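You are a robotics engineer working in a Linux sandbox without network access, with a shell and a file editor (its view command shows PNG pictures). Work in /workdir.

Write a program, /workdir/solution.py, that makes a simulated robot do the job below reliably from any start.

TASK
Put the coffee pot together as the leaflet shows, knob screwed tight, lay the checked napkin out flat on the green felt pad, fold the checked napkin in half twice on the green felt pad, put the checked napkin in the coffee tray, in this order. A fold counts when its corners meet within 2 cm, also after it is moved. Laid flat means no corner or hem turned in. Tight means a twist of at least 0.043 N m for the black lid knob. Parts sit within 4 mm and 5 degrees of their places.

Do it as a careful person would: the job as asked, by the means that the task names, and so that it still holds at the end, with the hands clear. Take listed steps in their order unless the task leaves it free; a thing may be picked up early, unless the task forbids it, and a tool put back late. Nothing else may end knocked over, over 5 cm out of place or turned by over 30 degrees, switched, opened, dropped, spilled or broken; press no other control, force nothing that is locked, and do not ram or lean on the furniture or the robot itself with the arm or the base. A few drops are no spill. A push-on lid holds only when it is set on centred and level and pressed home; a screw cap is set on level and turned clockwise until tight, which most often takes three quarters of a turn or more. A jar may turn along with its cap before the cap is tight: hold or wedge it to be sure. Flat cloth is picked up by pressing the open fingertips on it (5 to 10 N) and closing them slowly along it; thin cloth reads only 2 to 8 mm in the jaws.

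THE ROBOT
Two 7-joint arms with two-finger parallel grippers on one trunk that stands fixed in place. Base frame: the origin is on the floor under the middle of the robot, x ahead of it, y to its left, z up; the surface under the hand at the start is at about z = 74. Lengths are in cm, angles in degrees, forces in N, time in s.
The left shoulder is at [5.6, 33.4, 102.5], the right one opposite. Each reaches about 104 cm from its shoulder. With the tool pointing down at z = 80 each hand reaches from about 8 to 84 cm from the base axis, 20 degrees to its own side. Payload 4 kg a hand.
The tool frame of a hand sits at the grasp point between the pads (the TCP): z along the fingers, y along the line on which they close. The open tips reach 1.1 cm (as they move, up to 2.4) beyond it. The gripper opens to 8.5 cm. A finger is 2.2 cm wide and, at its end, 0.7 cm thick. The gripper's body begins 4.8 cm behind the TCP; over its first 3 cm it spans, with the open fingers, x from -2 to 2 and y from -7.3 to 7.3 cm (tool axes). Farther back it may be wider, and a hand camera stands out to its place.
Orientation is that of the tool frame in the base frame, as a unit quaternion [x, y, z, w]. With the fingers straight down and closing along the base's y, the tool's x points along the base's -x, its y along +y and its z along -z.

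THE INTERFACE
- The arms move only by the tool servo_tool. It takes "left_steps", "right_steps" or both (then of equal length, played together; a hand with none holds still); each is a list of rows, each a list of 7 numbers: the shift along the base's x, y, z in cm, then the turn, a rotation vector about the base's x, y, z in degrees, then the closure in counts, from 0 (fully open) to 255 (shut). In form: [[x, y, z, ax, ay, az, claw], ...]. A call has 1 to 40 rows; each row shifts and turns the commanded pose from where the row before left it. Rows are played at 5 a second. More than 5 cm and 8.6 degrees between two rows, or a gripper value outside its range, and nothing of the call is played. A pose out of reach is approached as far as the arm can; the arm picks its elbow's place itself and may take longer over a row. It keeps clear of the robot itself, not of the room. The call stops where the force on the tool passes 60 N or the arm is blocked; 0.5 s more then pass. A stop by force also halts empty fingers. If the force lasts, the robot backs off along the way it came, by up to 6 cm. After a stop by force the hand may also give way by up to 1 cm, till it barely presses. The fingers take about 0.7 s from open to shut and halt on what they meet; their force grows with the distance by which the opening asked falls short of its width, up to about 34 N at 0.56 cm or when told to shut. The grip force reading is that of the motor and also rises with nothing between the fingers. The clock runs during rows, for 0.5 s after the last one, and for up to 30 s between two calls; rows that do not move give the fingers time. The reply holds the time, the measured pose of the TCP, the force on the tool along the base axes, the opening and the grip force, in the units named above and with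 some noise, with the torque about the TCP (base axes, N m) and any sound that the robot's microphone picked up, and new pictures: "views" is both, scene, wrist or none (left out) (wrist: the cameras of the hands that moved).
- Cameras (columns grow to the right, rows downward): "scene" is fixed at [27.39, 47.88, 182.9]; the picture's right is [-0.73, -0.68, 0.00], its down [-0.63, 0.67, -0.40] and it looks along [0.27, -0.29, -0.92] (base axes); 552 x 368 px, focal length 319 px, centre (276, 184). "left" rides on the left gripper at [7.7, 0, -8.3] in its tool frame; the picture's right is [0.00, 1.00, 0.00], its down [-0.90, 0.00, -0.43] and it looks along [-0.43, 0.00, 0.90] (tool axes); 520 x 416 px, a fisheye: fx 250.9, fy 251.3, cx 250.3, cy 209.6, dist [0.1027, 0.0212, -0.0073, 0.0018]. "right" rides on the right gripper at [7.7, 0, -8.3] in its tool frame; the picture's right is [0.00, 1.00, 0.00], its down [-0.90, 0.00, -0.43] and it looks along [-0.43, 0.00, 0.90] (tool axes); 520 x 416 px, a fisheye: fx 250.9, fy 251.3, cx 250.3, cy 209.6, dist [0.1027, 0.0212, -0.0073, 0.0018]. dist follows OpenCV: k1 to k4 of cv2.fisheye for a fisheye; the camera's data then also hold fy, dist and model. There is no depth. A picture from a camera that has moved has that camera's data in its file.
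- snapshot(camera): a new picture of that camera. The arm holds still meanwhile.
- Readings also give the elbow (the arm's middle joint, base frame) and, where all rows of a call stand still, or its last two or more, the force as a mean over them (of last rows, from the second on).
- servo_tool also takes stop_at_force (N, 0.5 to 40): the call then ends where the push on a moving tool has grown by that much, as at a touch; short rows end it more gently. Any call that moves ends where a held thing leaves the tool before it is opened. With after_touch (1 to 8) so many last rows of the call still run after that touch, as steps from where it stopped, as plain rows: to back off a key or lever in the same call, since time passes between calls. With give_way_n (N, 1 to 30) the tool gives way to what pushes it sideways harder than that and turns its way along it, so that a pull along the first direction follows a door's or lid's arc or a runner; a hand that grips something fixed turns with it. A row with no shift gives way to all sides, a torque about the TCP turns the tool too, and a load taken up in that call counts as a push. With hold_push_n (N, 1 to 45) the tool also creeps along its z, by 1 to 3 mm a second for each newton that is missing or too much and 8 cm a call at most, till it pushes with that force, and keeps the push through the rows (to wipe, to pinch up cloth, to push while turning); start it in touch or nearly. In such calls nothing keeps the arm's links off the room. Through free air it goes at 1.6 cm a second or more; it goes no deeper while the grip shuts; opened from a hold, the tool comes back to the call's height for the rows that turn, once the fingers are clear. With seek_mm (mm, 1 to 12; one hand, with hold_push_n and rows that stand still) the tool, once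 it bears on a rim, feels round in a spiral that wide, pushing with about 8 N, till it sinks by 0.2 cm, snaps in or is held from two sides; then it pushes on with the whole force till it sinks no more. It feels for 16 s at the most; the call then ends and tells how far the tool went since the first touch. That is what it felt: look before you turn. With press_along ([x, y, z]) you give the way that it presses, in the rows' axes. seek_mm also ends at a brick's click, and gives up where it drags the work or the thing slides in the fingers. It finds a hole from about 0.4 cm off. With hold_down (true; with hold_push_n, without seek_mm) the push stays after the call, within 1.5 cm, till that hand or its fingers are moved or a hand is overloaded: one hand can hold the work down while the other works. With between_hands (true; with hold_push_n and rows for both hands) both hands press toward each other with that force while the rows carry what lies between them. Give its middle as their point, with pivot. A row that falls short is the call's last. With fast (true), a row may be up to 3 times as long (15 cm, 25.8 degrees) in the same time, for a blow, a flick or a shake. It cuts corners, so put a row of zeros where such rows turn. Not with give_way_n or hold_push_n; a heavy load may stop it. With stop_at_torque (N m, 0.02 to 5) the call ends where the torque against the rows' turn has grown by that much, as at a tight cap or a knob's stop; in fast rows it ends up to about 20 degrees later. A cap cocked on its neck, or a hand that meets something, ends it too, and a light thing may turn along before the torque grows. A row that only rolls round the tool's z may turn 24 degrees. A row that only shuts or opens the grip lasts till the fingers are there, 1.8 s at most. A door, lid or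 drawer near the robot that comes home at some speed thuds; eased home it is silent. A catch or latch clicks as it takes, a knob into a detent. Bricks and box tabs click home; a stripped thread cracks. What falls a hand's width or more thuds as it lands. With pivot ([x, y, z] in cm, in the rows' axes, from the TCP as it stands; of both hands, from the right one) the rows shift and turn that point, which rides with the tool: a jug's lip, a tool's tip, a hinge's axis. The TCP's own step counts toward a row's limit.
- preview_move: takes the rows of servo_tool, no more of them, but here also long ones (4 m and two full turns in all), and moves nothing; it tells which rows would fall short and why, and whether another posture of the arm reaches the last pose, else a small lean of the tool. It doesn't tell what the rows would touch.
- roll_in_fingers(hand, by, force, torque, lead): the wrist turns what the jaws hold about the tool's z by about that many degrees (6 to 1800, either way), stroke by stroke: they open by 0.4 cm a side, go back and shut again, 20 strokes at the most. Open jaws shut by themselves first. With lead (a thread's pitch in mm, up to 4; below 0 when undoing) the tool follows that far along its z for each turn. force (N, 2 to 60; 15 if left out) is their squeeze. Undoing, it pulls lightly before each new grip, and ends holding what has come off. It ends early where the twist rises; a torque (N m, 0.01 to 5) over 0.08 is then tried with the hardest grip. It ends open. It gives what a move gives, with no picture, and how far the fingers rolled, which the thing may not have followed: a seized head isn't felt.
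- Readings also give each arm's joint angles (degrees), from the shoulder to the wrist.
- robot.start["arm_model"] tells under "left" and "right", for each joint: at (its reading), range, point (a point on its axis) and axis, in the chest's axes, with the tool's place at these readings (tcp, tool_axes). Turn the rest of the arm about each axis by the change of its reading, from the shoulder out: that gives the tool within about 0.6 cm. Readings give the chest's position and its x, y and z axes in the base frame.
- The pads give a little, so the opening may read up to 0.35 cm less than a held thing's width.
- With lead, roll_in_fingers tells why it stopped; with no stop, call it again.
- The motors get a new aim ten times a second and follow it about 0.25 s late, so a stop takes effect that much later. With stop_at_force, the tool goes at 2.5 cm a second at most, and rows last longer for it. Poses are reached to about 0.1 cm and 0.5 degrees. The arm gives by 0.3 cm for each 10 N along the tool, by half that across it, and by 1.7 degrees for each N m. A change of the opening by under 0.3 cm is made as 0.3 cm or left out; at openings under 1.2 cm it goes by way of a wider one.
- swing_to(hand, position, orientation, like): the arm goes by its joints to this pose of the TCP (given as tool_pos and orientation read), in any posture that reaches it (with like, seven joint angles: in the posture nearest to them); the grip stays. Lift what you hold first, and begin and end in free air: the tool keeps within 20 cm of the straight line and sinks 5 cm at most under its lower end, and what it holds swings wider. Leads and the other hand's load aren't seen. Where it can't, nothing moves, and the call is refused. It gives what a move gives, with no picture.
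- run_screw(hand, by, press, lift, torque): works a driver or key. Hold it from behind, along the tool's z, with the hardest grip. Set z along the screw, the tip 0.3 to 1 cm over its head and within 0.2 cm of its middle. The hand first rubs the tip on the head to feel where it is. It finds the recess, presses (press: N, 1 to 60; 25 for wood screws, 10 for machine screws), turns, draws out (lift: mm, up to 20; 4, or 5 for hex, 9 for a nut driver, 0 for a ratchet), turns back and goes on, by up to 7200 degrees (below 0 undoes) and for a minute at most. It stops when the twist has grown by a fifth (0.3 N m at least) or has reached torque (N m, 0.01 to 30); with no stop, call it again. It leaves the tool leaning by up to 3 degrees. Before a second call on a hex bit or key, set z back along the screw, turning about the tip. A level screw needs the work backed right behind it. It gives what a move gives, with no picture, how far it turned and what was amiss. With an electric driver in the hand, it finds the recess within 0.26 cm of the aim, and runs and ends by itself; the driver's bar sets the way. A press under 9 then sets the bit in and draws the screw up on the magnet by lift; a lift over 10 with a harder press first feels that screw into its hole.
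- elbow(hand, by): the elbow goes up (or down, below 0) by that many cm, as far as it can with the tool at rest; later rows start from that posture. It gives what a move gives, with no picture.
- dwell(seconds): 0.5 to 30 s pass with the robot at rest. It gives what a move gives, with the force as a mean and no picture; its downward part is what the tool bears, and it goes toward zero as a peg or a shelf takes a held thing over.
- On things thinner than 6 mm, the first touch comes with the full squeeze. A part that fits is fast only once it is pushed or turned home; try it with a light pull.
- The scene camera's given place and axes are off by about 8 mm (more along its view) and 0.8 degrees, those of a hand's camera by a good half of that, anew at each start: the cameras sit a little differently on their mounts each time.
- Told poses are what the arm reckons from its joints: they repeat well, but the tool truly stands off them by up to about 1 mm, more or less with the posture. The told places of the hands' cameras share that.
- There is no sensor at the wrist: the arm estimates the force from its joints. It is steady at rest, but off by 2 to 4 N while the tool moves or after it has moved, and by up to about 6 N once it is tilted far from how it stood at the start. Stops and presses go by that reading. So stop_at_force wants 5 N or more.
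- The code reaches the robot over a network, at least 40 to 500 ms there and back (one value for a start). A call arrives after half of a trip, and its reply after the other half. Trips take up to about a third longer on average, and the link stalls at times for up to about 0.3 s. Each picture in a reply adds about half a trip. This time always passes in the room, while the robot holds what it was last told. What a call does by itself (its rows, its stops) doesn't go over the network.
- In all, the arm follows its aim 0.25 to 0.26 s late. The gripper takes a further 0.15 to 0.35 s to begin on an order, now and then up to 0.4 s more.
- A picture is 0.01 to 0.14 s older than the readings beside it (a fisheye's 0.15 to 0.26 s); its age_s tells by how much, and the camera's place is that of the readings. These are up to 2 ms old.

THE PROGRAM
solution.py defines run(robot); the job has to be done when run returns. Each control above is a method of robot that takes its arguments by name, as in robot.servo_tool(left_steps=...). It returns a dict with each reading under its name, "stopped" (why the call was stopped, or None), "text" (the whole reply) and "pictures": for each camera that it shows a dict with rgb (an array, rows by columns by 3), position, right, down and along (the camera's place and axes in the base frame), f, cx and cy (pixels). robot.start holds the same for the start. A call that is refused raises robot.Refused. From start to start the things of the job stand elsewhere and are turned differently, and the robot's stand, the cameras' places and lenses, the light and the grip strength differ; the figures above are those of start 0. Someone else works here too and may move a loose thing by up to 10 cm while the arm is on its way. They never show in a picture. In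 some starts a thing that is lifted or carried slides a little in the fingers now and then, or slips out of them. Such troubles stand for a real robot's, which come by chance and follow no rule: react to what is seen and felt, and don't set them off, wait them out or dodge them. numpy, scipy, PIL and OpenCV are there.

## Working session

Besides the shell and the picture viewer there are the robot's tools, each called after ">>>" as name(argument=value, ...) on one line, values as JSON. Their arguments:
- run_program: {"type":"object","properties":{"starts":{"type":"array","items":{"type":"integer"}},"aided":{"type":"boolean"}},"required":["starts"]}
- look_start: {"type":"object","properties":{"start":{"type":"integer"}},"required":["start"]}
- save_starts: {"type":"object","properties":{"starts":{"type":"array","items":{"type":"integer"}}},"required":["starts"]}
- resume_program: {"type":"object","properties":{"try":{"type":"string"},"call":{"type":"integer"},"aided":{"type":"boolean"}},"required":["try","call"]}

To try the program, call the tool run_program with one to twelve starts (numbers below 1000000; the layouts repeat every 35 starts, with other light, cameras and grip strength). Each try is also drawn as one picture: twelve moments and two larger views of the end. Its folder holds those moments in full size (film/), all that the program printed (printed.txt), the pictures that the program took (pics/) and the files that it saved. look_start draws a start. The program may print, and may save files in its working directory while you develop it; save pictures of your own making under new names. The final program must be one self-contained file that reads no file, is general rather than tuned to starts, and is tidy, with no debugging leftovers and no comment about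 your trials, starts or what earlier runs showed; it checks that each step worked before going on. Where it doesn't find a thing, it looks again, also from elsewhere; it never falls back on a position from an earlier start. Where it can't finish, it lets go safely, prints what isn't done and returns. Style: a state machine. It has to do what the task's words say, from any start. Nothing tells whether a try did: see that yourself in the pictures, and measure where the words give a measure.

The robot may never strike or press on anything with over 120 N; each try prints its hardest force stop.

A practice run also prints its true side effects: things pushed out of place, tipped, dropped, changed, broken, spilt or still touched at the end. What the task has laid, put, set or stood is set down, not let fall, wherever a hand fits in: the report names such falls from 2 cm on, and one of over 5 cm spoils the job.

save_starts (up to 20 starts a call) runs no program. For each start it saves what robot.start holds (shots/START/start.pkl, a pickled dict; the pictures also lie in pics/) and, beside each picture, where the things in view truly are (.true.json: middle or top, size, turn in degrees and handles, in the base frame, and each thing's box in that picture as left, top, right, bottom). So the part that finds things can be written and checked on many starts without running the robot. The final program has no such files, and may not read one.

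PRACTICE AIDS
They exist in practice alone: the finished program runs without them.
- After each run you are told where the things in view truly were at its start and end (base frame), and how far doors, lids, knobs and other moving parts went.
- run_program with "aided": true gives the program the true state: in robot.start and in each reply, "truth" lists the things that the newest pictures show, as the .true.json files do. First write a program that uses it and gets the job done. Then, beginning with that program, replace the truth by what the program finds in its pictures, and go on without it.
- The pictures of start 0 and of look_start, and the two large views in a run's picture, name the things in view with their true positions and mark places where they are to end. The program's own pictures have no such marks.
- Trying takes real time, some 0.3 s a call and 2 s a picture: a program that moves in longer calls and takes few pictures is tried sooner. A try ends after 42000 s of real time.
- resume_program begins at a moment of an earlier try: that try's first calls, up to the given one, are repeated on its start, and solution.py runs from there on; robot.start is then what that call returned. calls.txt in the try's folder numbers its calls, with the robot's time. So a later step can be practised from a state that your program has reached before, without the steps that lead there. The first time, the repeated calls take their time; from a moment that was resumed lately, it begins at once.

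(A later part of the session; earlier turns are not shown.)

```bash
cd /workdir && sed -n 1,520p dev/final.py
```

```text
"""Puts the coffee pot together, then spreads, folds and stows the checked napkin.

Lengths are in cm, angles in degrees, forces in N, all in the robot's base frame.
The file runs from the ground up: geometry, cameras, arms, perception, and last the
state machine that does the job.
"""
import contextlib
import itertools
from collections import Counter, namedtuple

import cv2
import numpy as np
from scipy import ndimage
from scipy.optimize import least_squares
from scipy.spatial.transform import Rotation

TABLE = 74.0
PAD_TOP = TABLE + 0.4
TABLE_EDGE = -22.0  # from the middle of the pad
UP = np.array([0.0, 0.0, 1.0])


# ---------------------------------------------------------------- geometry

def norm(v):
    return np.linalg.norm(v, axis=-1)


def unit(v):
    v = np.asarray(v, float)
    return v / (norm(v)[..., None] + 1e-12)


def heading(angle):
    """Unit vector(s) in the plane."""
    return np.stack([np.cos(np.radians(angle)), np.sin(np.radians(angle))], -1)


def bearing(v):
    v = np.asarray(v, float)
    return np.degrees(np.arctan2(v[..., 1], v[..., 0]))


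def wrap(angle, period=360.0):
    return (angle + period / 2) % period - period / 2


def at(xy, z):
    """The point(s) over xy at height z."""
    xy = np.asarray(xy, float)[..., :2]
    return np.concatenate([xy, np.broadcast_to(z, xy.shape[:-1])[..., None]], -1)


def turn(rotvec):
    return Rotation.from_rotvec(rotvec, degrees=True).as_matrix()


def rotvec_of(matrix):
    return Rotation.from_matrix(matrix).as_rotvec(degrees=True)


def attitude(yaw, lean=(0.0, 0.0)):
    """Tool axes with the camera toward yaw and the fingers swung from straight down by lean."""
    return turn([lean[1], -lean[0], 0.0]) @ turn(UP * yaw) @ np.diag([1.0, -1.0, -1.0])


def yaw_and_lean(axes):
    """Inverse of attitude."""
    lean = unit(axes[:2, 2]) * np.degrees(np.arccos(np.clip(-axes[2, 2], -1, 1)))
    return float(bearing(turn([-lean[1], lean[0], 0.0]) @ axes[:, 0])), lean


# ---------------------------------------------------------------- the hand and its camera

OPEN, SHUT = 8.53, 0.0
CAMERA_AT = np.array([7.7, 0.0, -8.3])
CAMERA_LEAN = 40  # the hand may lean so far with its camera underneath before that nears the table

Goal = namedtuple("Goal", "pos axes gap", defaults=(None, None, None))


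def tip_length(gap):
    """How far the fingertips reach beyond the TCP: they swing on links of 5.7 cm."""
    return 2.4 - 5.715 + np.sqrt(5.715 ** 2 - (gap / 2 - 0.62) ** 2)


def box_points(xs, ys, zs, count=3):
    return np.array(list(itertools.product(*(np.linspace(*span, count) for span in (xs, ys, zs)))))


def gripper_solids(gap, count=3):
    """Convex pieces of the gripper as points in the tool frame: body, fingertips, fingers and links."""
    half, tip = gap / 2, tip_length(gap)
    solids = [box_points((-3.2, 3.2), (-4.0, 4.0), (-12.0, -7.0), count)]
    for side in ([1, 1, 1], [1, -1, 1]):
        knuckle = box_points((-1.5, 1.5), (half, half + 3.0), (tip - 5.8, tip - 4.2), count)
        solids += [side * box_points((-1.1, 1.1), (half, half + 0.8), (tip - 4.0, tip), count),
                   side * np.r_[box_points((-1.1, 1.1), (half, half + 1.4), (tip - 2.5, tip - 1.5), count), knuckle],
                   side * np.r_[box_points((-2.0, 2.0), (0.6, 6.8), (-9.5, -8.0), count), knuckle]]
    return solids


class View:
    """A picture from a hand's fisheye camera, with the correction of that camera's mount."""

    def __init__(self, picture, arm):
        self.rgb = np.ascontiguousarray(picture["rgb"], np.uint8)
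        self.focal = np.array([picture["f"], picture["fy"]])
        self.middle = np.array([picture["cx"], picture["cy"]]) - 0.5
        self.lens = np.r_[np.array(picture["dist"])[::-1], 1.0]
        u, _, v = np.linalg.svd(np.c_[picture["right"], picture["down"], picture["along"]])
        self.told = np.array(picture["position"], float), u @ v
        self.tool = Goal(arm.pos, arm.axes, arm.gap)
        self.remount(arm.mount)
        self.mask_hand(4 if arm.mount.any() else 20)

    def remount(self, mount):
        """mount: shift (cm) and turn (degrees) of the camera from its told place, in its own axes."""
        origin, axes = self.told
        self.origin, self.axes = origin + axes @ mount[:3], axes @ turn(mount[3:])

    def mask_hand(self, margin):
        """Marks the pixels that show the room and not the camera's own gripper."""
        self.free = np.zeros(self.rgb.shape[:2], np.uint8)
        cv2.circle(self.free, tuple(map(int, self.middle)), int(1.17 * self.focal[0]), 1, -1)
        for solid in gripper_solids(self.tool.gap, 4):
            hull = cv2.convexHull(self.project(self.tool.pos + solid @ self.tool.axes.T).astype(np.int32))
            cv2.fillConvexPoly(self.free, hull, 0)
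            cv2.polylines(self.free, [hull], True, 0, 2 * margin)

    def project(self, points):
        local = (np.asarray(points, float) - self.origin) @ self.axes
        off_axis = norm(local[..., :2]) + 1e-9
        angle = np.minimum(np.arctan2(off_axis, local[..., 2]), 1.5)
        radius = angle * np.polyval(self.lens, angle ** 2)
        return local[..., :2] * (radius / off_axis)[..., None] * self.focal + self.middle

    def rays(self, pixels):
        flat = (np.asarray(pixels, float) - self.middle) / self.focal
        angles = np.linspace(0, 1.5, 1500)
        angle = np.interp(norm(flat), angles * np.polyval(self.lens, angles ** 2), angles)
        return np.concatenate([unit(flat) * np.sin(angle)[..., None], np.cos(angle)[..., None]], -1) @ self.axes.T

    def on_plane(self, pixels, z):
        rays = self.rays(pixels)
        return self.origin + rays * ((z - self.origin[2]) / rays[..., 2])[..., None]

    def colours(self, points):
        """The colours at a two-dimensional array of points, and which of them are in sight."""
        pixels = self.project(points).astype(np.float32)
        rgb = cv2.remap(self.rgb.astype(np.float32), pixels, None, cv2.INTER_LINEAR, borderMode=cv2.BORDER_REPLICATE)
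        return rgb, cv2.remap(self.free, pixels, None, cv2.INTER_NEAREST) > 0


class Chart:
    """A square raster over the table: rows run along x, columns along y."""

    def __init__(self, centre, half, cell):
        self.cell = cell
        self.corner = np.asarray(centre, float)[:2] - half
        self.xy = self.place(np.moveaxis(np.indices((int(2 * half / cell) + 1,) * 2), 0, -1))

    def place(self, index):
        return self.corner + np.asarray(index) * self.cell

    def read(self, layer, xy):
        """A layer's values at the given places; zero beyond the chart."""
        index = (np.asarray(xy)[..., :2] - self.corner) / self.cell
        values = ndimage.map_coordinates(np.asarray(layer, np.float32), index.reshape(-1, 2).T, order=1)
        return values.reshape(index.shape[:-1])

    def blur(self, layer, sigma):
        return cv2.GaussianBlur(np.asarray(layer, np.float32), (0, 0), sigma / self.cell)

    def depth(self, mask):
        """How far inside the mask each cell lies."""
        return self.cell * cv2.distanceTransform(mask.astype(np.uint8), cv2.DIST_L2, 5)

    def peak(self, layer):
        index = np.unravel_index(np.argmax(layer), layer.shape)
        return self.place(index), float(layer[index])


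def lightness(rgb):
    return np.log(rgb.mean(-1) + 15)


def blueness(rgb):
    return (rgb[..., 2] - rgb[..., 0]) / (rgb[..., 2] + rgb[..., 0] + 30)


def greenness(rgb):
    return (rgb[..., 1] - np.maximum(rgb[..., 0], rgb[..., 2] * 0.9)) / (rgb[..., 1] + 20)


def redness(rgb):
    return (rgb[..., 0] + rgb[..., 2] - 2 * rgb[..., 1]) / (rgb.sum(-1) + 45)


def yellowness(rgb):
    return (rgb[..., 1] - rgb[..., 2]) / (rgb[..., 1] + rgb[..., 2] + 30)


def largest(mask):
    labels, count = ndimage.label(mask)
    return labels == 1 + np.argmax(np.bincount(labels.ravel(), minlength=2)[1:]) if count else mask


def falling_edges(view, points, outward, reach, feature, least):
    """Pixels where the feature drops most along short lines through the points, and which lines have one."""
    offsets = np.linspace(-reach, reach, 41)
    rgb, seen = view.colours(points[:, None] + offsets[:, None] * outward[:, None])
    pixel = norm(points.mean(0) - view.origin) / view.focal[0]
    sigma = max(0.8 * pixel / (offsets[1] - offsets[0]), 0.7)
    drop = -2.5 * sigma * ndimage.gaussian_filter1d(feature(rgb), sigma, axis=1, order=1, mode="nearest")
    best = np.argmax(drop[:, 1:-1], 1) + 1
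    before, top, after = (drop[np.arange(len(best)), best + k] for k in (-1, 0, 1))
    fine = best + np.clip(0.5 * (after - before) / np.maximum(2 * top - before - after, 1e-9), -1, 1)
    found = seen.all(1) & (top > least) & (top >= before) & (top >= after)
    return view.project(points + np.interp(fine, range(41), offsets)[:, None] * outward), found


# ---------------------------------------------------------------- arms

WRIST_AND_CAMERA = np.concatenate([box_points((5.0, 10.3), (-2.5, 2.5), (-13.0, -7.0)),
                                   box_points((4.0, 8.0), (-4.5, 4.5), (-22.0, -15.0))]
                                  + [at(4.6 * heading(np.arange(0, 360, 45)), z) for z in range(-35, -10, 4)])


class Trouble(Exception):
    """A step did not go as planned."""


class Spoilt(Exception):
    """The napkin is in disorder, and has to be laid out anew."""


def counts(gap):
    return float(np.clip(255 * (1 - gap / OPEN), 0, 255))


class Arm:
    """One arm's latest readings, and what it can reach."""

    def __init__(self, name, start):
        self.name = name
        self.side = 1 if name == "left" else -1
        model = start["arm_model"][name]
        joints = np.array(model["point"], float)
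        self.shoulder = np.array(start["chest position"]) + at(joints[0], joints[1][2])
        self.upper, self.fore = norm(joints[3] - joints[1]), norm(joints[5] - joints[3])
        self.hand = norm(np.array(model["tcp"]) - joints[5])
        self.mount = np.zeros(6)
        self.read(start)
        self.asked_gap = self.gap if start[name + "_grip_force"] < 5 else SHUT

    def read(self, reply):
        self.pos = np.array(reply[self.name + "_tool_pos"], float)
        self.axes = Rotation.from_quat(reply[self.name + "_orientation"]).as_matrix()
        self.force = np.array(reply[self.name + "_contact_force"], float)
        self.torque = np.array(reply[self.name + "_torque"], float)
        self.gap = reply[self.name + "_finger_gap"]
        self.joints = np.array(reply[self.name + "_joint angles"], float)

    @property
    def goal(self):
        return Goal(self.pos, self.axes, self.asked_gap)

    @property
    def fingertips(self):
        return self.pos + tip_length(self.gap) * self.axes[:, 2]

    def outward(self, point):
        return unit(np.asarray(point)[:2] - self.shoulder[:2])

    def unwound(self, yaw, pos, lean=(0.0, 0.0)):
        """The same yaw, within the half turn that the wrist has on either side."""
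        axes = attitude(0.0, lean)
        elbow, wrist = self.forearm(Goal(at(pos, pos[2] if len(pos) > 2 else TABLE), axes))
        middle = -bearing((wrist - elbow) @ axes)
        return middle + wrap(yaw - middle)

    def forearm(self, goal):
        """Where elbow and wrist are at the goal, with the elbow up."""
        wrist = goal.pos - self.hand * goal.axes[:, 2]
        span = wrist - self.shoulder
        along = (norm(span) ** 2 + self.upper ** 2 - self.fore ** 2) / (2 * norm(span))
        lift = np.cross(unit(span), unit(np.cross(UP, span)))
        return self.shoulder + along * unit(span) + np.sqrt(max(self.upper ** 2 - along ** 2, 0)) * lift, wrist

    def posture(self, goal):
        """The joint angles at the goal, with the elbow up."""
        elbow, wrist = self.forearm(goal)
        upper, fore, tool = unit(elbow - self.shoulder), unit(wrist - elbow), goal.axes[:, 2]
        out = at(self.outward(wrist), 0)
        left = np.cross(UP, out)
        pitches = [bearing([link[2], link @ out]) % 360 for link in (upper, fore)]
        twists = -self.side * np.array([bearing(out), -bearing([tool @ np.cross(left, fore), tool @ left]), bearing(fore @ goal.axes)])
        return [twists[0], wrap(pitches[0]), 0, wrap(pitches[1] - pitches[0]), twists[1], np.degrees(np.arccos(tool @ fore)), twists[2]]

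    def slack(self, goal):
        """Margin to the arm's nearest limit; 3 degrees count as 1 cm."""
        elbow, wrist = self.forearm(goal)
        span = wrist - self.shoulder
        forearm = unit(wrist - elbow) @ goal.axes
        bend, roll = np.degrees(np.arccos(np.clip(forearm[2], -1, 1))), abs(bearing(forearm))
        return min(self.upper + self.fore - 0.5 - norm(span), norm(span) - 25, norm(span[:2]) - 18,
                   (113 - bend) / 3, (bend - 12) / 3, (165 - roll) / 3)

    def outline(self, goal, load=None):
        """Points on forearm and hand at the goal, and on the load, which is given in the tool frame."""
        local = np.concatenate(gripper_solids(goal.gap) + [WRIST_AND_CAMERA] + ([] if load is None else [load]))
        forearm = np.linspace(*self.forearm(goal), 7)[:, None] + 4.5 * np.r_[np.eye(3), -np.eye(3)]
        return np.r_[goal.pos + local @ goal.axes.T, forearm.reshape(-1, 3)]

    def within_reach(self, goal):
        """The goal, drawn in toward the shoulder if the arm is too short for it."""
        span = goal.pos - self.hand * goal.axes[:, 2] - self.shoulder
        level = np.sqrt(max((self.upper + self.fore - 1.0) ** 2 - span[2] ** 2, 0))
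        return goal._replace(pos=goal.pos - at(unit(span[:2]), 0) * max(norm(span[:2]) - level, 0))


def goals_between(arm, start, goal, count):
    """Even steps from one full goal to another, turning the way that the wrist allows."""
    ends = []
    for end in (start, goal):
        yaw, lean = yaw_and_lean(end.axes)
        ends.append(np.r_[end.pos, arm.unwound(yaw, end.pos, lean), lean, end.gap])
    return [Goal(step[:3], attitude(step[3], step[4:6]), step[6]) for step in np.linspace(*ends, count + 1)]


def rows_between(arm, start, goal, count):
    return [[*map(float, then.pos - now.pos), *map(float, rotvec_of(then.axes @ now.axes.T)), counts(then.gap)]
            for now, then in itertools.pairwise(goals_between(arm, start, goal, count))]


def room_between(goals):
    """The room between the two arms at {arm: goal}, beyond what the robot keeps between its links."""
    if len(goals) < 2:
        return np.inf
    hands = [arm.outline(goal)[::2] for arm, goal in goals.items()]
    links = [np.concatenate([np.linspace(*ends, 12) for ends in itertools.pairwise(
        [arm.shoulder, *arm.forearm(goal), goal.pos - 14 * goal.axes[:, 2]])]) for arm, goal in goals.items()]
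    return min(norm(hands[0][:, None] - hands[1]).min() - 2.3, norm(links[0][:, None] - links[1]).min() - 15)


class Room:
    """Where things were last seen, and how the napkin looked when it lay flat.

    The hands must keep clear of posts (upright cylinders), the leaflet and the tray's walls.
    """

    def __init__(self):
        self.pad = self.tray = self.napkin = self.flat = None
        self.posts = {}

    def ground(self, xy):
        return PAD_TOP if self.pad.beyond(xy) < 0 else TRAY_FLOOR if self.tray.beyond(xy) < 0 else TABLE

    def clearance(self, points, ignore=()):
        least = 10.0
        for name, posts in self.posts.items():
            for xy, radius, top in () if name in ignore else posts:
                aside, above = norm(points[:, :2] - xy[:2]) - radius, points[:, 2] - top
                least = min(least, np.maximum(aside, above).min())
        if self.pad is not None:
            x, y, z = (points - at(self.pad.centre, TABLE)).T
            least = min(least, np.max([25 + 0.35 * z - x, np.abs(y - 18) - 30, z - 27], 0).min())
        if self.tray is not None and "tray" not in ignore:
            least = min(least, np.maximum(np.abs(self.tray.beyond(points) + 0.3) - 0.3, points[:, 2] - TRAY_RIM).min())
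        return least


class Rig:
    """The robot's controls, in terms of goals in the base frame."""

    def __init__(self, robot):
        self.robot = robot
        self.room = Room()
        self.left, self.right = self.arms = Arm("left", robot.start), Arm("right", robot.start)

    def other(self, arm):
        return self.right if arm is self.left else self.left

    def call(self, control, **arguments):
        reply = getattr(self.robot, control)(**arguments)
        for arm in self.arms:
            arm.read(reply)
        return reply

    def play(self, rows, **options):
        """Plays {arm: rows}; returns why the robot stopped early, or None."""
        for first in range(0, len(next(iter(rows.values()))), 40):
            batch = {arm: own[first:first + 40] for arm, own in rows.items()}
            reply = self.call("servo_tool", **{arm.name + "_steps": own for arm, own in batch.items()}, **options)
            for arm, own in batch.items():
                arm.asked_gap = OPEN * (1 - own[-1][6] / 255)
            if reply["stopped"]:
                return reply["stopped"]
        return None

    def move(self, paths, step=4.5, rest=0, **options):
        """Leads each arm of {arm: goals} through its goals, in step; what a goal leaves out stays."""
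        now = {arm: arm.goal for arm in paths}
        rows = {arm: [] for arm in paths}
        for goals in zip(*paths.values()):
            then = {arm: Goal(*(old if new is None else new for old, new in zip(now[arm], goal)))
                    for arm, goal in zip(paths, goals)}
            trial = np.concatenate([rows_between(arm, now[arm], then[arm], 4) for arm in paths])
            count = int(4 * max(norm(trial[:, :3]).max() / step, norm(trial[:, 3:6]).max() / min(3 * step, 8))) + 1
            for arm in paths:
                rows[arm] += rows_between(arm, now[arm], then[arm], count)
            now = then
        for arm in paths:
            rows[arm] += [[0.0] * 6 + [counts(now[arm].gap)]] * rest
        stopped = self.play(rows, **options)
        if not stopped and any(norm(arm.pos - now[arm].pos) > 1.0 for arm in paths):
            return "the move fell short"
        return stopped

    def go(self, paths, **options):
        """A move that has to arrive."""
        stopped = self.move(paths, **options)
        if stopped:
            raise Trouble(stopped)

    def settle(self, arm, goal, step=1.0):
        """Ends exactly at the goal: after a push, the first move is off by what the arm gave."""
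        for _ in range(3):
            self.move({arm: [goal]}, step=step, rest=1)
            if norm(arm.pos - goal.pos) < 0.12:
                break

    def route(self, arm, goal, load=None, ignore=()):
        """Goals that lead up, across and down to the goal, as low as what stands between allows."""
        def margin(here):
            return min(self.room.clearance(arm.outline(here, load), ignore), arm.slack(here) + 2, 2.0)

        def worst(start, end):
            return min(map(margin, goals_between(arm, start, end, 5 + int(norm(end.pos - start.pos) / 3))))

        start = arm.goal
        if margin(goal) > 0.3 and arm.slack(goal) > -0.6:
            for height in min(start.pos[2], goal.pos[2]) + np.arange(0, 40, 3.0):
                first, second = (arm.within_reach(end._replace(pos=at(end.pos, max(end.pos[2], height))))
                                 for end in (start, goal))
                if (worst(first, second) > max(min(margin(start), margin(goal)) - 0.3, 0.3)
                        and worst(start, first) > min(margin(start) - 0.3, 0.5) and worst(second, goal) > 0.3):
                    return [first, second, goal]
        raise Trouble("no clear way for the %s hand" % arm.name)

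    def travel(self, arm, goal, load=None, ignore=(), step=4.5):
        self.go({arm: self.route(arm, goal, load, ignore)}, step=step, rest=2)

    def look(self, arm, goal):
        self.travel(arm, arm.within_reach(goal))
        return self.picture(arm)

    def grip(self, arm, gap):
        return self.play({arm: [[0.0] * 6 + [counts(gap)]]})

    def swing(self, arm, goal):
        """Goes by the joints to the goal, with the elbow up."""
        self.call("swing_to", hand=arm.name, position=[float(c) for c in goal.pos],
                  orientation=[float(c) for c in Rotation.from_matrix(goal.axes).as_quat()],
                  like=[float(angle) for angle in arm.posture(goal)])

    def picture(self, arm):
        return View(self.robot.snapshot(camera=arm.name)["pictures"][arm.name], arm)


def viewpoint(target, distance, yaw=0.0, lean=None):
    """A goal that shows the target in the middle of the part of the picture that the fingers leave free."""
    axes = attitude(yaw, 14 * heading(yaw) if lean is None else lean)
    sight = np.array([-np.sin(np.radians(14)), 0.0, np.cos(np.radians(14))])
    return Goal(target - axes @ (CAMERA_AT + distance * sight), axes, OPEN)


# ---------------------------------------------------------------- the pad and the tray

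class Rectangle(namedtuple("Rectangle", "centre yaw size")):
    """An upright rectangle on the table; size is along yaw and across it."""

    @classmethod
    def around(cls, xy):
        centre, size, yaw = cv2.minAreaRect(np.asarray(xy, np.float32))
        swapped = round((yaw - wrap(yaw, 90)) / 90) % 2
        return cls(np.array(centre), wrap(yaw, 90), np.array(size[::-1] if swapped else size))

    @property
    def axes(self):
        return heading(np.array([self.yaw, self.yaw + 90]))

    def place(self, local):
        return self.centre + np.asarray(local) @ self.axes

    @property
    def corners(self):
        return self.place(self.size / 2 * np.array([[-1, -1], [1, -1], [1, 1], [-1, 1]]))

    def beyond(self, xy):
        """How far places lie outside; negative inside."""
        return (np.abs((np.asarray(xy)[..., :2] - self.centre) @ self.axes.T) - self.size / 2).max(-1)

    def sides(self, count):
        """Points along the four sides, and the outward direction at each."""
        normals = np.repeat(heading(np.arange(4) * 90), count, 0)
        along = np.tile(np.linspace(-0.88, 0.88, count), 4)[:, None] * normals[:, ::-1]
        return self.place((normals + along) * self.size / 2), normals @ self.axes


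def find_pad(view):
    """The green patch on the table, roughly, or None."""
    chart = Chart(view.on_plane(view.middle, PAD_TOP), 60, 0.4)
    rgb, seen = view.colours(at(chart.xy, PAD_TOP))
    green = largest(chart.depth(seen & (chart.blur(greenness(rgb), 0.4) > 0.1)) > 1.0)
    if green.sum() * chart.cell ** 2 < 300:
        return None
    return Rectangle.around(chart.xy[chart.depth(~green) < 1.0])
```

```bash
cd /workdir && sed -n 520,960p dev/final.py
```

```text
def calibrate(views, pad):
    """Fits a camera's mount and the pad to the pad's edges as seen with the hand turned several ways.

    Returns the mount, the pad and the typical misfit.
    """
    def rectangle(state):
        return Rectangle(state[6:8], state[8], state[9:])

    def misfit(state, edges):
        gaps = []
        for view, pixels in zip(views, edges):
            view.remount(state[:6])
            points = view.on_plane(pixels, PAD_TOP)
            sharpness = 35 * (view.origin[2] - PAD_TOP) / norm(points - view.origin) ** 2
            gaps.append(sharpness * rectangle(state).beyond(points))
        return np.concatenate(gaps + [0.1 * state[:6]])

    state = np.r_[np.zeros(6), pad.centre, pad.yaw, pad.size]
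    for reach in (2.0, 1.0, 0.7):
        points, outward = rectangle(state).sides(40)
        edges = []
        for view in views:
            view.remount(state[:6])
            pixels, found = falling_edges(view, at(points, PAD_TOP), at(outward, 0), reach,
                                          lambda rgb: rgb[..., 1] - rgb[..., 0], 6)
            beside, _ = view.colours(at(points[:, None] + outward[:, None] * [[-reach], [reach]], PAD_TOP))
            edges.append(pixels[found & (greenness(beside[:, 0]) > 0.08) & (blueness(beside[:, 1]) < 0.1)])
        fit = least_squares(misfit, state, args=(edges,), loss="cauchy", f_scale=reach / 8)
        state = fit.x
    return state[:6], rectangle(state), np.median(np.abs(fit.fun)) if len(fit.fun) > 150 else np.inf


TRAY_SIZE, TRAY_RIM, TRAY_FLOOR = np.array([22.5, 21.0]), TABLE + 3.0, TABLE + 0.5


def find_tray(view, centre, pad, within=30, least=0.9):
    """The tray, known by its light, narrow rim around wood yellower than the table; None if it is not in sight."""
    chart = Chart(centre, 36, 0.2)
    rgb, seen = view.colours(at(chart.xy, TRAY_RIM))
    seen &= (pad.beyond(chart.xy) > 0) & (chart.blur(yellowness(rgb), 0.3) > np.percentile(yellowness(rgb)[seen], 75) / 2)
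    light = lightness(rgb)
    ridge = seen * np.tanh((chart.blur(light, 0.15) - chart.blur(light, 0.7)) / 0.06)
    yellow = seen * np.tanh((yellowness(rgb) - np.median(yellowness(rgb)[seen])) / 0.05)
    best, best_value = None, 0.0
    for yaw in range(-90, 90, 2):
        beyond = Rectangle(np.zeros(2), yaw, TRAY_SIZE).beyond(Chart((0, 0), 16, chart.cell).xy)
        rim, floor = np.abs(beyond + 0.3) < 0.25, beyond < 0
        match = cv2.filter2D(ridge, -1, rim / rim.sum()) + cv2.filter2D(yellow, -1, floor / floor.sum() / 2)
        place, value = chart.peak(match * (norm(chart.xy - centre) < within))
        if value > best_value:
            best, best_value = Rectangle(place, yaw, TRAY_SIZE), value
    return best if best_value > least else None


# ---------------------------------------------------------------- the parts of the pot

def paleness(rgb):
    return 0.15 * lightness(rgb) - blueness(rgb)


def darkness(rgb):
    return -0.3 * lightness(rgb)


def coolness(rgb):
    """White enamel and bare metal are less warm than the wood and mostly lighter, but neither blue nor green."""
    return 0.5 * lightness(rgb) - 3 * np.abs(blueness(rgb) - 0.15) - 3 * np.maximum(greenness(rgb) - 0.12, 0)


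def greyness(rgb):
    """Marks the least warm part of a patch: the knob with its gleam, but not its shadow."""
    warmth = 0.57 * (rgb[..., 0] + rgb[..., 1]) - rgb[..., 2]
    grey, ground = np.percentile(warmth, [6, 50])
    return np.tanh(2.8 - 6.5 * (warmth - grey) / (ground - grey + 1))


# All parts are round. Each is known by one circle, across which a feature of the colour drops outward.
# A sighting counts from the quality least on; right where the part is expected, a fainter one will do.
Ring = namedtuple("Ring", "radius height feature least")
FAINTER = 0.65
# The jaws, open by gap, take a part at this radius and this deep below its top, and then read width.
Grasp = namedtuple("Grasp", "radius depth gap width")
# seat is the height of the part's foot over the table once it is in place.
Part = namedtuple("Part", "name radius height seat ring grasp")

POT = Part("pot", 5.5, 12.0, 0.0, Ring(4.2, 12.0, paleness, 0.2), Grasp(4.4, 2.0, 3.0, 0.5))
CHAMBER = Part("filter chamber", 4.6, 8.0, 10.6, Ring(4.12, 8.0, paleness, 0.2), Grasp(4.25, 2.2, 3.0, 0.5))
TAMPER = Part("tamper", 3.3, 5.5, 11.0, Ring(3.3, 0.15, coolness, 0.3), Grasp(0.0, 1.5, 3.2, 1.6))
SIEVE = Part("water sieve", 4.6, 1.9, 17.0, Ring(4.6, 1.9, coolness, 0.3), Grasp(4.0, 1.3, 3.2, 1.1))
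LID = Part("lid", 4.6, 3.1, 18.0, Ring(4.6, 1.2, blueness, 0.22), Grasp(0.0, 0.55, 2.5, 0.55))
KNOB = Part("knob", 1.3, 2.3, 20.5, Ring(1.3, 1.6, darkness, 0.17), Grasp(0.0, 1.3, 4.5, 2.55))
# Within the chamber, the tamper shows by its bright head and by the dark gap around its disc.
TAMPER_HEAD = TAMPER._replace(ring=Ring(0.78, 5.5, lightness, 0.3))
TAMPER_DISC = TAMPER._replace(ring=Ring(3.3, 0.15, lightness, 0.25))
# An upturned knob shows its thread.
KNOB_HOLE = KNOB._replace(ring=Ring(0.3, 2.3, darkness, 0.45))
LEAFLET = (CHAMBER, TAMPER, SIEVE, LID, KNOB)
THREAD = 0.3  # how far the knob sinks as it is screwed on
STROKE = 220  # how far the wrist turns it at a time

# Two parts can come to rest at other tilts than upright. Their profiles list height, radius and whether
# the feature shows from there on. At the height of their waist the jaws can span them.
Figure = namedtuple("Figure", "feature least tilts waist profile")
FIGURES = {
    CHAMBER: Figure(blueness, 0.7, (60, 92), -0.2, [(0, 3.8, 1), (1.4, 3.9, 1), (1.41, 4.6, 1), (2.0, 4.45, 1), (5.9, 4.45, 0),
                                                    (6.5, 4.45, 1), (7.98, 4.45, 1), (7.99, 4.12, 0), (8.0, 4.12, 0)]),
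    KNOB: Figure(greyness, 0.8, (0, 90), 1.5, [(0, 0.93, 1), (0.4, 0.88, 1), (1.2, 1.27, 1), (1.9, 1.27, 1), (2.3, 0.95, 1)]),
}

Sighting = namedtuple("Sighting", "foot axis quality")


def ring_map(view, chart, ring, foot_z):
    """For each place: how well the ring fits there (up to 1), and how much of it is in sight."""
    rgb, seen = view.colours(at(chart.xy, foot_z + ring.height))
    slope = np.stack(np.gradient(chart.blur(ring.feature(rgb), 0.12), chart.cell), -1)
    slope *= (seen / (norm(slope) + 0.15))[..., None]
    reach = int(ring.radius / chart.cell) + 3
    offsets = chart.cell * (np.moveaxis(np.indices((2 * reach + 1,) * 2), 0, -1) - reach)
    inset = 0.18 if ring.feature is paleness else 0.0  # blurring spreads a thin rim inward
    band = np.exp(-0.5 * ((norm(offsets) - ring.radius + inset) / 0.12) ** 2)
    band /= band.sum()
    fit = -sum(cv2.filter2D(slope[..., k], -1, band * unit(offsets)[..., k]) for k in range(2))
    return fit, cv2.filter2D(seen.astype(np.float32), -1, band)


def face_fits(view, chart, part, foot_z):
    """For each place: whether what lies within the part's ring has the part's colour (0 to 1)."""
    rgb, _ = view.colours(at(chart.xy, foot_z + part.ring.height))
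    blue = chart.blur(blueness(rgb) > 0.17, part.ring.radius / 2)
    if part is LID:
        return np.clip(2 * blue, 0, 1)
    fits = np.clip(1.5 - 2.5 * blue, 0, 1)
    if part is SIEVE:
        brim = np.abs(norm(Chart((0, 0), part.radius, chart.cell).xy) - 4.25) < 0.12  # blue on the bare chamber
        fits *= np.clip(1.4 - 8 * cv2.filter2D(np.float32(blueness(rgb) > 0.12), -1, brim / brim.sum()), 0, 1)
    if part is KNOB:
        light = lightness(rgb)
        fits *= np.clip((chart.blur(light, 2.5) - chart.blur(light, 0.6)) / 0.3, 0, 1)
    return fits


def fit_ring(view, ring, foot):
    """Refines where an upright part stands. Quality is the share of the ring that fits; glare may widen it a little."""
    def misfit(circle, edge):
        return np.r_[norm(edge - circle[:2]) - circle[2], 0.01 * (circle[:2] - foot[:2])]

    level, outward = foot[2] + ring.height, at(heading(np.arange(0, 360, 4)), 0)
    tolerance = max(0.12, 1.3 * norm(at(foot, level) - view.origin) / view.focal[0])
    circle, bounds = at(foot, ring.radius + 0.05), (at(foot - 2, ring.radius), at(foot + 2, ring.radius + 0.12))
    for reach in (4 * tolerance, 2.5 * tolerance):
        points = at(circle, level) + circle[2] * outward
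        pixels, found = falling_edges(view, points, outward, reach, ring.feature, 0.04)
        if found.sum() < 15:
            return Sighting(foot, UP, 0.0)
        edge = view.on_plane(pixels[found], level)[:, :2]
        circle = least_squares(misfit, circle, args=(edge,), bounds=bounds, loss="soft_l1", f_scale=0.03).x
    fitting = np.abs(misfit(circle, edge)[:-2]) < tolerance
    return Sighting(at(circle, foot[2]), UP, fitting.sum() / max(view.colours(points[None])[1].sum(), 30))


def vacant(chart, part, centre, half, others):
    """The places within half of centre where the part is clear of others, given as (part, foot)."""
    apart = [norm(chart.xy - foot[:2]) > other.radius + part.radius - 1 for other, foot in others]
    return np.all([(np.abs(chart.xy - centre[:2]) <= half).all(-1), *apart], 0)


def find_part(views, part, centre, half, foot_z=TABLE, others=()):
    """The best sighting of the upright part, within half of centre and clear of others."""
    chart = Chart(centre, np.max(half) + part.ring.radius + 1, 0.15)
    total, weights = 0.0, []
    for view in views:
        fit, seen = ring_map(view, chart, part.ring, foot_z)
        steepness = np.clip(-unit(at(chart.xy, foot_z + part.ring.height) - view.origin)[..., 2], 0, 1) ** 2
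        total = total + steepness * fit * face_fits(view, chart, part, foot_z)
        weights.append(steepness * seen)
    score = total / np.maximum(sum(weights), 0.6) * vacant(chart, part, centre, half, others)
    sightings = []
    for _ in range(4):
        place, value = chart.peak(score)
        score *= norm(chart.xy - place) > 1
        view = views[np.argmax([chart.read(weight, place) for weight in weights])]
        sighting = fit_ring(view, part.ring, at(place, foot_z))
        sightings.append(sighting._replace(quality=sighting.quality * value))
    return max(sightings, key=lambda sighting: sighting.quality)


def sag_of(view, part, foot):
    """How far below the given place of its foot the part is seen."""
    ring, sags = part.ring, np.arange(-1.2, 2.0, 0.03)
    outward = at(heading(np.arange(0, 360, 5)), 0)
    centres = foot + (ring.height - sags)[:, None, None] * UP
    (inner, seen), (outer, seen_too) = (view.colours(centres + (ring.radius + out) * outward) for out in (-0.1, 0.1))
    drop = np.tanh((ring.feature(inner) - ring.feature(outer)) / 0.3) * (seen & seen_too)
    return sags[np.argmax(drop.sum(1) / np.maximum((seen & seen_too).sum(1), 15))]


def sketch(view, chart, level, profile, foot, axis):
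    """What a part that stands so would look like on a chart of the view at that level."""
    picture = np.zeros(chart.xy.shape[:2], np.float32)
    circle = at(heading(np.arange(0, 360, 15)), 0) @ np.linalg.svd([axis])[2][::-1]
    rings = [view.on_plane(view.project(foot + height * axis + radius * circle), level) for height, radius, _ in profile]
    cells = np.int32(16 * (np.array(rings)[..., 1::-1] - chart.corner[::-1]) / chart.cell)
    heights = np.array(profile)[:, 0]
    for k in np.argsort(-np.abs(heights[1:] + heights[:-1] - 2 * (view.origin - foot) @ axis)):
        cv2.fillConvexPoly(picture, cv2.convexHull(cells[k:k + 2].reshape(-1, 2)), profile[k][2], shift=4)
    return picture


def find_stance(view, part, near):
    """The best sighting of the part, upright or fallen over, around a place on the ground."""
    figure, level, cell = FIGURES[part], near[2] + part.radius, part.radius / 25
    for _ in range(2):
        patch, places, whole = (Chart(near, half * cell, cell) for half in (40.1, 20.1, 60.2))
        picture = np.float32(figure.feature(view.colours(at(whole.xy, level))[0]))
        sightings = []
        for tilt in figure.tilts:
            for way in range(0, 360, 4) if tilt % 180 else [0]:
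                axis = at(heading(tilt)[1] * heading(way), heading(tilt)[0])
                rise = max(radius * heading(tilt)[1] - height * axis[2] for height, radius, _ in figure.profile)
                foot = at(near - part.height / 2 * axis, near[2] + rise)
                template = patch.blur(sketch(view, patch, level, figure.profile, foot, axis), 0.1)
                place, quality = places.peak(cv2.matchTemplate(picture, template, cv2.TM_CCOEFF_NORMED))
                sightings.append(Sighting(foot + at(place - near[:2], 0), axis, quality))
        best = max(sightings, key=lambda sighting: sighting.quality)
        near = at(best.foot + part.height / 2 * best.axis, near[2])
    return best


def least_blue(views, points):
    """The blueness at the points in the view that shows least of it: only what is really there is blue in all."""
    looks = [view.colours(points) for view in views]
    return np.nan_to_num(np.min([np.where(seen, blueness(rgb), np.inf) for rgb, seen in looks], 0), posinf=0)


def find_blue_body(views, centre, half, others):
    """The likeliest place for the chamber on its side, within half of centre and clear of others."""
    chart = Chart(centre, np.max(half), 0.4)
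    blue = chart.blur(least_blue(views, at(chart.xy, TABLE + CHAMBER.radius)) > 0.17, 2)
    return at(chart.peak(blue * vacant(chart, CHAMBER, centre, half, others))[0], TABLE)


def spout_line(views, foot):
    """The direction in which the pot's spout and handle stand out."""
    directions = heading(np.arange(0, 360, 5))
    blue = least_blue(views, at(foot[:2] + directions[:, None] * np.arange(6.5, 9.1, 0.5)[:, None], foot[2] + 9))
    return directions[np.argmax(blue.mean(1).reshape(2, -1).sum(0))]


# ---------------------------------------------------------------- seeing the napkin

SIDE, CHECK, STRIPE = 31.2, 3.9, 1.1
CURLED = 0.6  # so much of a corner's tip is missing from the outline where it does not lie flat
HALO = 0.25  # by which the light cloth outshines the dark felt around it

# A point of the outline: the bearing from it into the cloth, how much it looks like a corner of the napkin
# (0 to 1), and how many of that corner's two hems are striped.
Tip = namedtuple("Tip", "place inward likeness stripes")


class Quadrangle(namedtuple("Quadrangle", "corners hems missing waviness")):
    """Corners, anticlockwise from the near right one; side lengths; how much of each corner's tip is not
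    seen; and how far the outline strays from the sides."""

    @property
    def centre(self):
        return self.corners.mean(0)

    @property
    def middles(self):
        return (self.corners + np.roll(self.corners, -1, 0)) / 2

    @property
    def yaw(self):
        return float(wrap(bearing(np.roll(self.corners, -1, 0) - self.corners), 90).mean())


def cloth_mask(chart, rgb, seen, on_pad):
    """The cells that hang together with the napkin's red stripes and are neither felt nor wood."""
    rgb = chart.blur(rgb, 0.12)
    red, light = redness(rgb), lightness(rgb)
    stripes = seen & (red - chart.blur(red, 0.9) > 0.012) & (red > np.median(red[seen & ~on_pad]) + 0.03)
    stripes &= largest(chart.depth(~stripes) < 1.7)
    if stripes.sum() * chart.cell ** 2 < 12:
        return np.zeros_like(seen)
    away = chart.depth(~stripes)
    felt = on_pad & (greenness(rgb) > 0.5 * np.percentile(np.r_[greenness(rgb)[on_pad & seen], 0.2], 90))
    labels = np.full(seen.shape, cv2.GC_PR_BGD, np.uint8)
    labels[chart.depth(away < 2.2) > 1.9] = cv2.GC_PR_FGD
    labels[chart.depth(away < 2.0) > 2.6] = cv2.GC_FGD
    labels[(away > 5.5) | felt | ~seen] = cv2.GC_BGD
    features = np.clip(np.stack([60 * light - 150, 110 + 600 * yellowness(rgb), 110 + 400 * red], -1), 0, 255)
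    cv2.grabCut(features.astype(np.uint8), labels, None, None, None, 3, cv2.GC_INIT_WITH_MASK)
    on_wood = (labels % 2 == 1) & ((away < 1) | (light > np.percentile(light[stripes], 20) - 0.2))
    mask = chart.blur(np.where(on_pad, seen & ~felt & (away < 5.5), on_wood), 0.22) > 0.5
    no_sliver = chart.depth(chart.depth(mask) < 0.5) < 1.0
    return ndimage.binary_fill_holes(largest(mask & no_sliver))


class Cloth:
    """The napkin as one picture shows it from above."""

    def __init__(self, view, centre, room):
        self.view = view
        self.chart = chart = Chart(centre, 34, 0.15)
        rgb, seen = view.colours(at(chart.xy, PAD_TOP + 0.1))
        self.mask = self.pick_out(rgb, seen, room)
        if not self.mask.any():
            raise Trouble("the napkin is not in sight")
        self.red = redness(rgb)
        self.cells = chart.xy[self.mask]
        self.area, self.centre = len(self.cells) * chart.cell ** 2, self.cells.mean(0)
        self.outline = chart.xy[self.mask & (chart.depth(self.mask) < 1.2 * chart.cell)]
        self.whole = chart.read(chart.depth(seen), self.outline).min() > 0.5

    def pick_out(self, rgb, seen, room):
        chart, pad = self.chart, room.pad
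        x, y = np.moveaxis(chart.xy - pad.centre, -1, 0)
        table = (x > -pad.size[0] / 2 - 2) & ((x < 24) | (y < -14))
        clear = (np.abs(room.tray.beyond(chart.xy)) > 1.2) & (chart.depth(chart.blur(blueness(rgb), 0.4) < 0.2) > 1.0)
        return cloth_mask(chart, rgb, seen & table & clear, pad.beyond(chart.xy) < -0.6)

    def tips(self):
        """The points of the outline, sharpest first."""
        reach = 3.0
        disc = norm(Chart((0, 0), reach, self.chart.cell).xy) < reach
        angles = 360 * self.chart.read(cv2.filter2D(self.mask.astype(np.float32), -1, disc / disc.sum()), self.outline)
        tips = []
        while angles.min() < 155:
            place = self.outline[np.argmin(angles)]
            tips.append(self.match_corner(place, bearing(self.cells[norm(self.cells - place) < 5.5].mean(0) - place)))
            angles[norm(self.outline - place) < 3.5] = 360
        return tips

    def match_corner(self, place, inward):
        """Lays the pattern of each of the napkin's corners, with its two hems, over this point of the outline."""
        cell, before, size, play = 0.25, 4, 42, 12
        along = (np.arange(size) - before + 0.5) * cell
        u, v = np.meshgrid(along, along, indexing="ij")
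        body = (np.minimum(u, v) > 0.2) & (u + v > 3)
        hems = np.sign(np.minimum(u, v)) * (np.abs(np.abs(np.minimum(u, v)) - 0.65) < 0.35) * (u + v > 3)
        lines = [(along % CHECK < STRIPE) if striped else (along % CHECK > CHECK - STRIPE) for striped in (0, 1)]
        wide = (np.moveaxis(np.indices((size + play + 6,) * 2), 0, -1) - before - play + 0.5) * cell
        red = np.where(self.mask, np.clip(self.red, *np.percentile(self.red[self.mask], [20, 95])),
                       np.median(self.red[self.mask]))
        best = Tip(place, float(inward), 0.0, 0)
        for angle in inward + np.arange(-24, 25, 3):
            points = place + wide @ heading(np.array([angle - 45, angle + 45]))
            edges = cv2.matchTemplate(self.chart.read(self.mask, points), np.float32(hems / (hems > 0).sum()), cv2.TM_CCORR)
            patch = self.chart.read(red, points)
            for first, second in itertools.product((0, 1), (0, 1)):
                pattern = np.float32(lines[first][:, None] + 1.0) * np.float32(lines[second] + 1.0)
                match = cv2.matchTemplate(patch, pattern, cv2.TM_CCOEFF_NORMED, mask=body.astype(np.uint8))
                likeness = float((np.nan_to_num(match, posinf=0) * np.maximum(edges, 0)).max())
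                if likeness > best.likeness:
                    best = best._replace(likeness=likeness, stripes=first + second)
        return best

    def quadrangle(self):
        """Where the outline's four sides meet if they are drawn on straight, and how the outline departs from them."""
        corners = Rectangle.around(self.outline).corners
        for band in (3.5, 1.5, 0.8):
            corners = np.array([self.meeting_point(corners[k], corners[[k - 1, (k + 1) % 4]], band) for k in range(4)])
        hems = np.roll(corners, -1, 0) - corners
        offsets = self.outline[:, None] - corners
        off_hem = np.abs(np.einsum("nkd,kd->nk", offsets, heading(bearing(hems) + 90))).min(1)
        between = norm(offsets).min(1) > 4.5
        corners += np.sqrt(2) * HALO * unit(corners.mean(0) - corners)
        return Quadrangle(corners, norm(hems) - 2 * HALO, norm(offsets).min(0), off_hem[between].max(initial=0))

    def meeting_point(self, corner, neighbours, band):
        normals, levels = [], []
        for span in neighbours - corner:
            axes = heading(bearing(span) + np.array([0, 90]))
            along, aside = ((self.outline - corner) @ axes.T).T
            near = (along > 0.11 * norm(span)) & (along < 5 + 0.3 * norm(span)) & (np.abs(aside) < band)
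            if near.sum() < 12:
                return corner
            slope, offset = np.linalg.lstsq(np.vander(along[near], 2), aside[near])[0]
            normals.append(axes[1] - slope * axes[0])
            levels.append(normals[-1] @ corner + offset)
        return np.linalg.lstsq(normals, levels)[0]


class StowedCloth(Cloth):
    """So much of the napkin as lies within the tray, where all else is yellow wood."""

    def pick_out(self, rgb, seen, room):
        through_rim = self.view.on_plane(self.view.project(at(self.chart.xy, TRAY_FLOOR)), TRAY_RIM)
        inside = room.tray.beyond(through_rim) < -0.1
        yellow = self.chart.blur(yellowness(rgb), 0.12)
        pale = seen & inside & (yellow < np.percentile(yellow[inside], [25, 75]).mean())
        return ndimage.binary_fill_holes(largest(self.chart.blur(pale, 0.15) > 0.5))


def find_again(before, after, place, expected, reach, turned=0.0, half=5.0, flipped=False):
    """Where the cloth around a place has got to in a later view, by its pattern and its hems, and how alike it looks."""
    def pattern(view, frame, size):
        local = Chart((0, 0), size, cell).xy
        red = redness(view.colours(at(frame.place(local), place[2]))[0])
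        check = red[np.abs(local).max(-1) < CHECK / 2]
        return np.float32(np.clip((red - check.mean()) / (check.std() + 1e-4), -1.6, 1.6))

    cell, there = 0.1, Rectangle(expected, turned, None)
    known = pattern(before, Rectangle(place[:2], 0, None), half)
    match = cv2.matchTemplate(pattern(after, there, half + reach), known.T if flipped else known, cv2.TM_CCOEFF_NORMED)
    shift, likeness = Chart((0, 0), reach, cell).peak(match)
    return there.place(shift * (likeness > 0.4)), likeness


def setback(flat, folded, corner):
    """How far the top layer stays behind the open corner. That layer is the flat napkin's far right quarter, turned over."""
    shape = flat.quadrangle()
    mark = at(shape.corners[1] - 6.4 * heading(shape.yaw - 45), PAD_TOP + 0.1)
    options = []
    for way in bearing(corner - folded.centre) + np.arange(-10, 11, 2):
        found, likeness = find_again(flat.view, folded.view, mark, corner - 7.3 * heading(way), 1.7, way + shape.yaw - 135, 4, True)
        options.append((likeness, norm(np.maximum(heading(way + np.array([-45, 45])) @ (corner - found) - 4.5, 0))))
    return max(options)[1]


# ---------------------------------------------------------------- the state machine

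class Machine:
    """Each state is a method that does one step, checks it and returns the next state."""

    patience = 8

    def __init__(self, rig):
        self.rig, self.room = rig, rig.room
        self.visits = Counter()

    def run(self):
        """Runs from the state begin to the end; False where a state has been tried too often."""
        state = self.begin
        while state is not None:
            self.visits[state.__name__] += 1
            if self.visits[state.__name__] > self.patience:
                with contextlib.suppress(Trouble, self.rig.robot.Refused):
```

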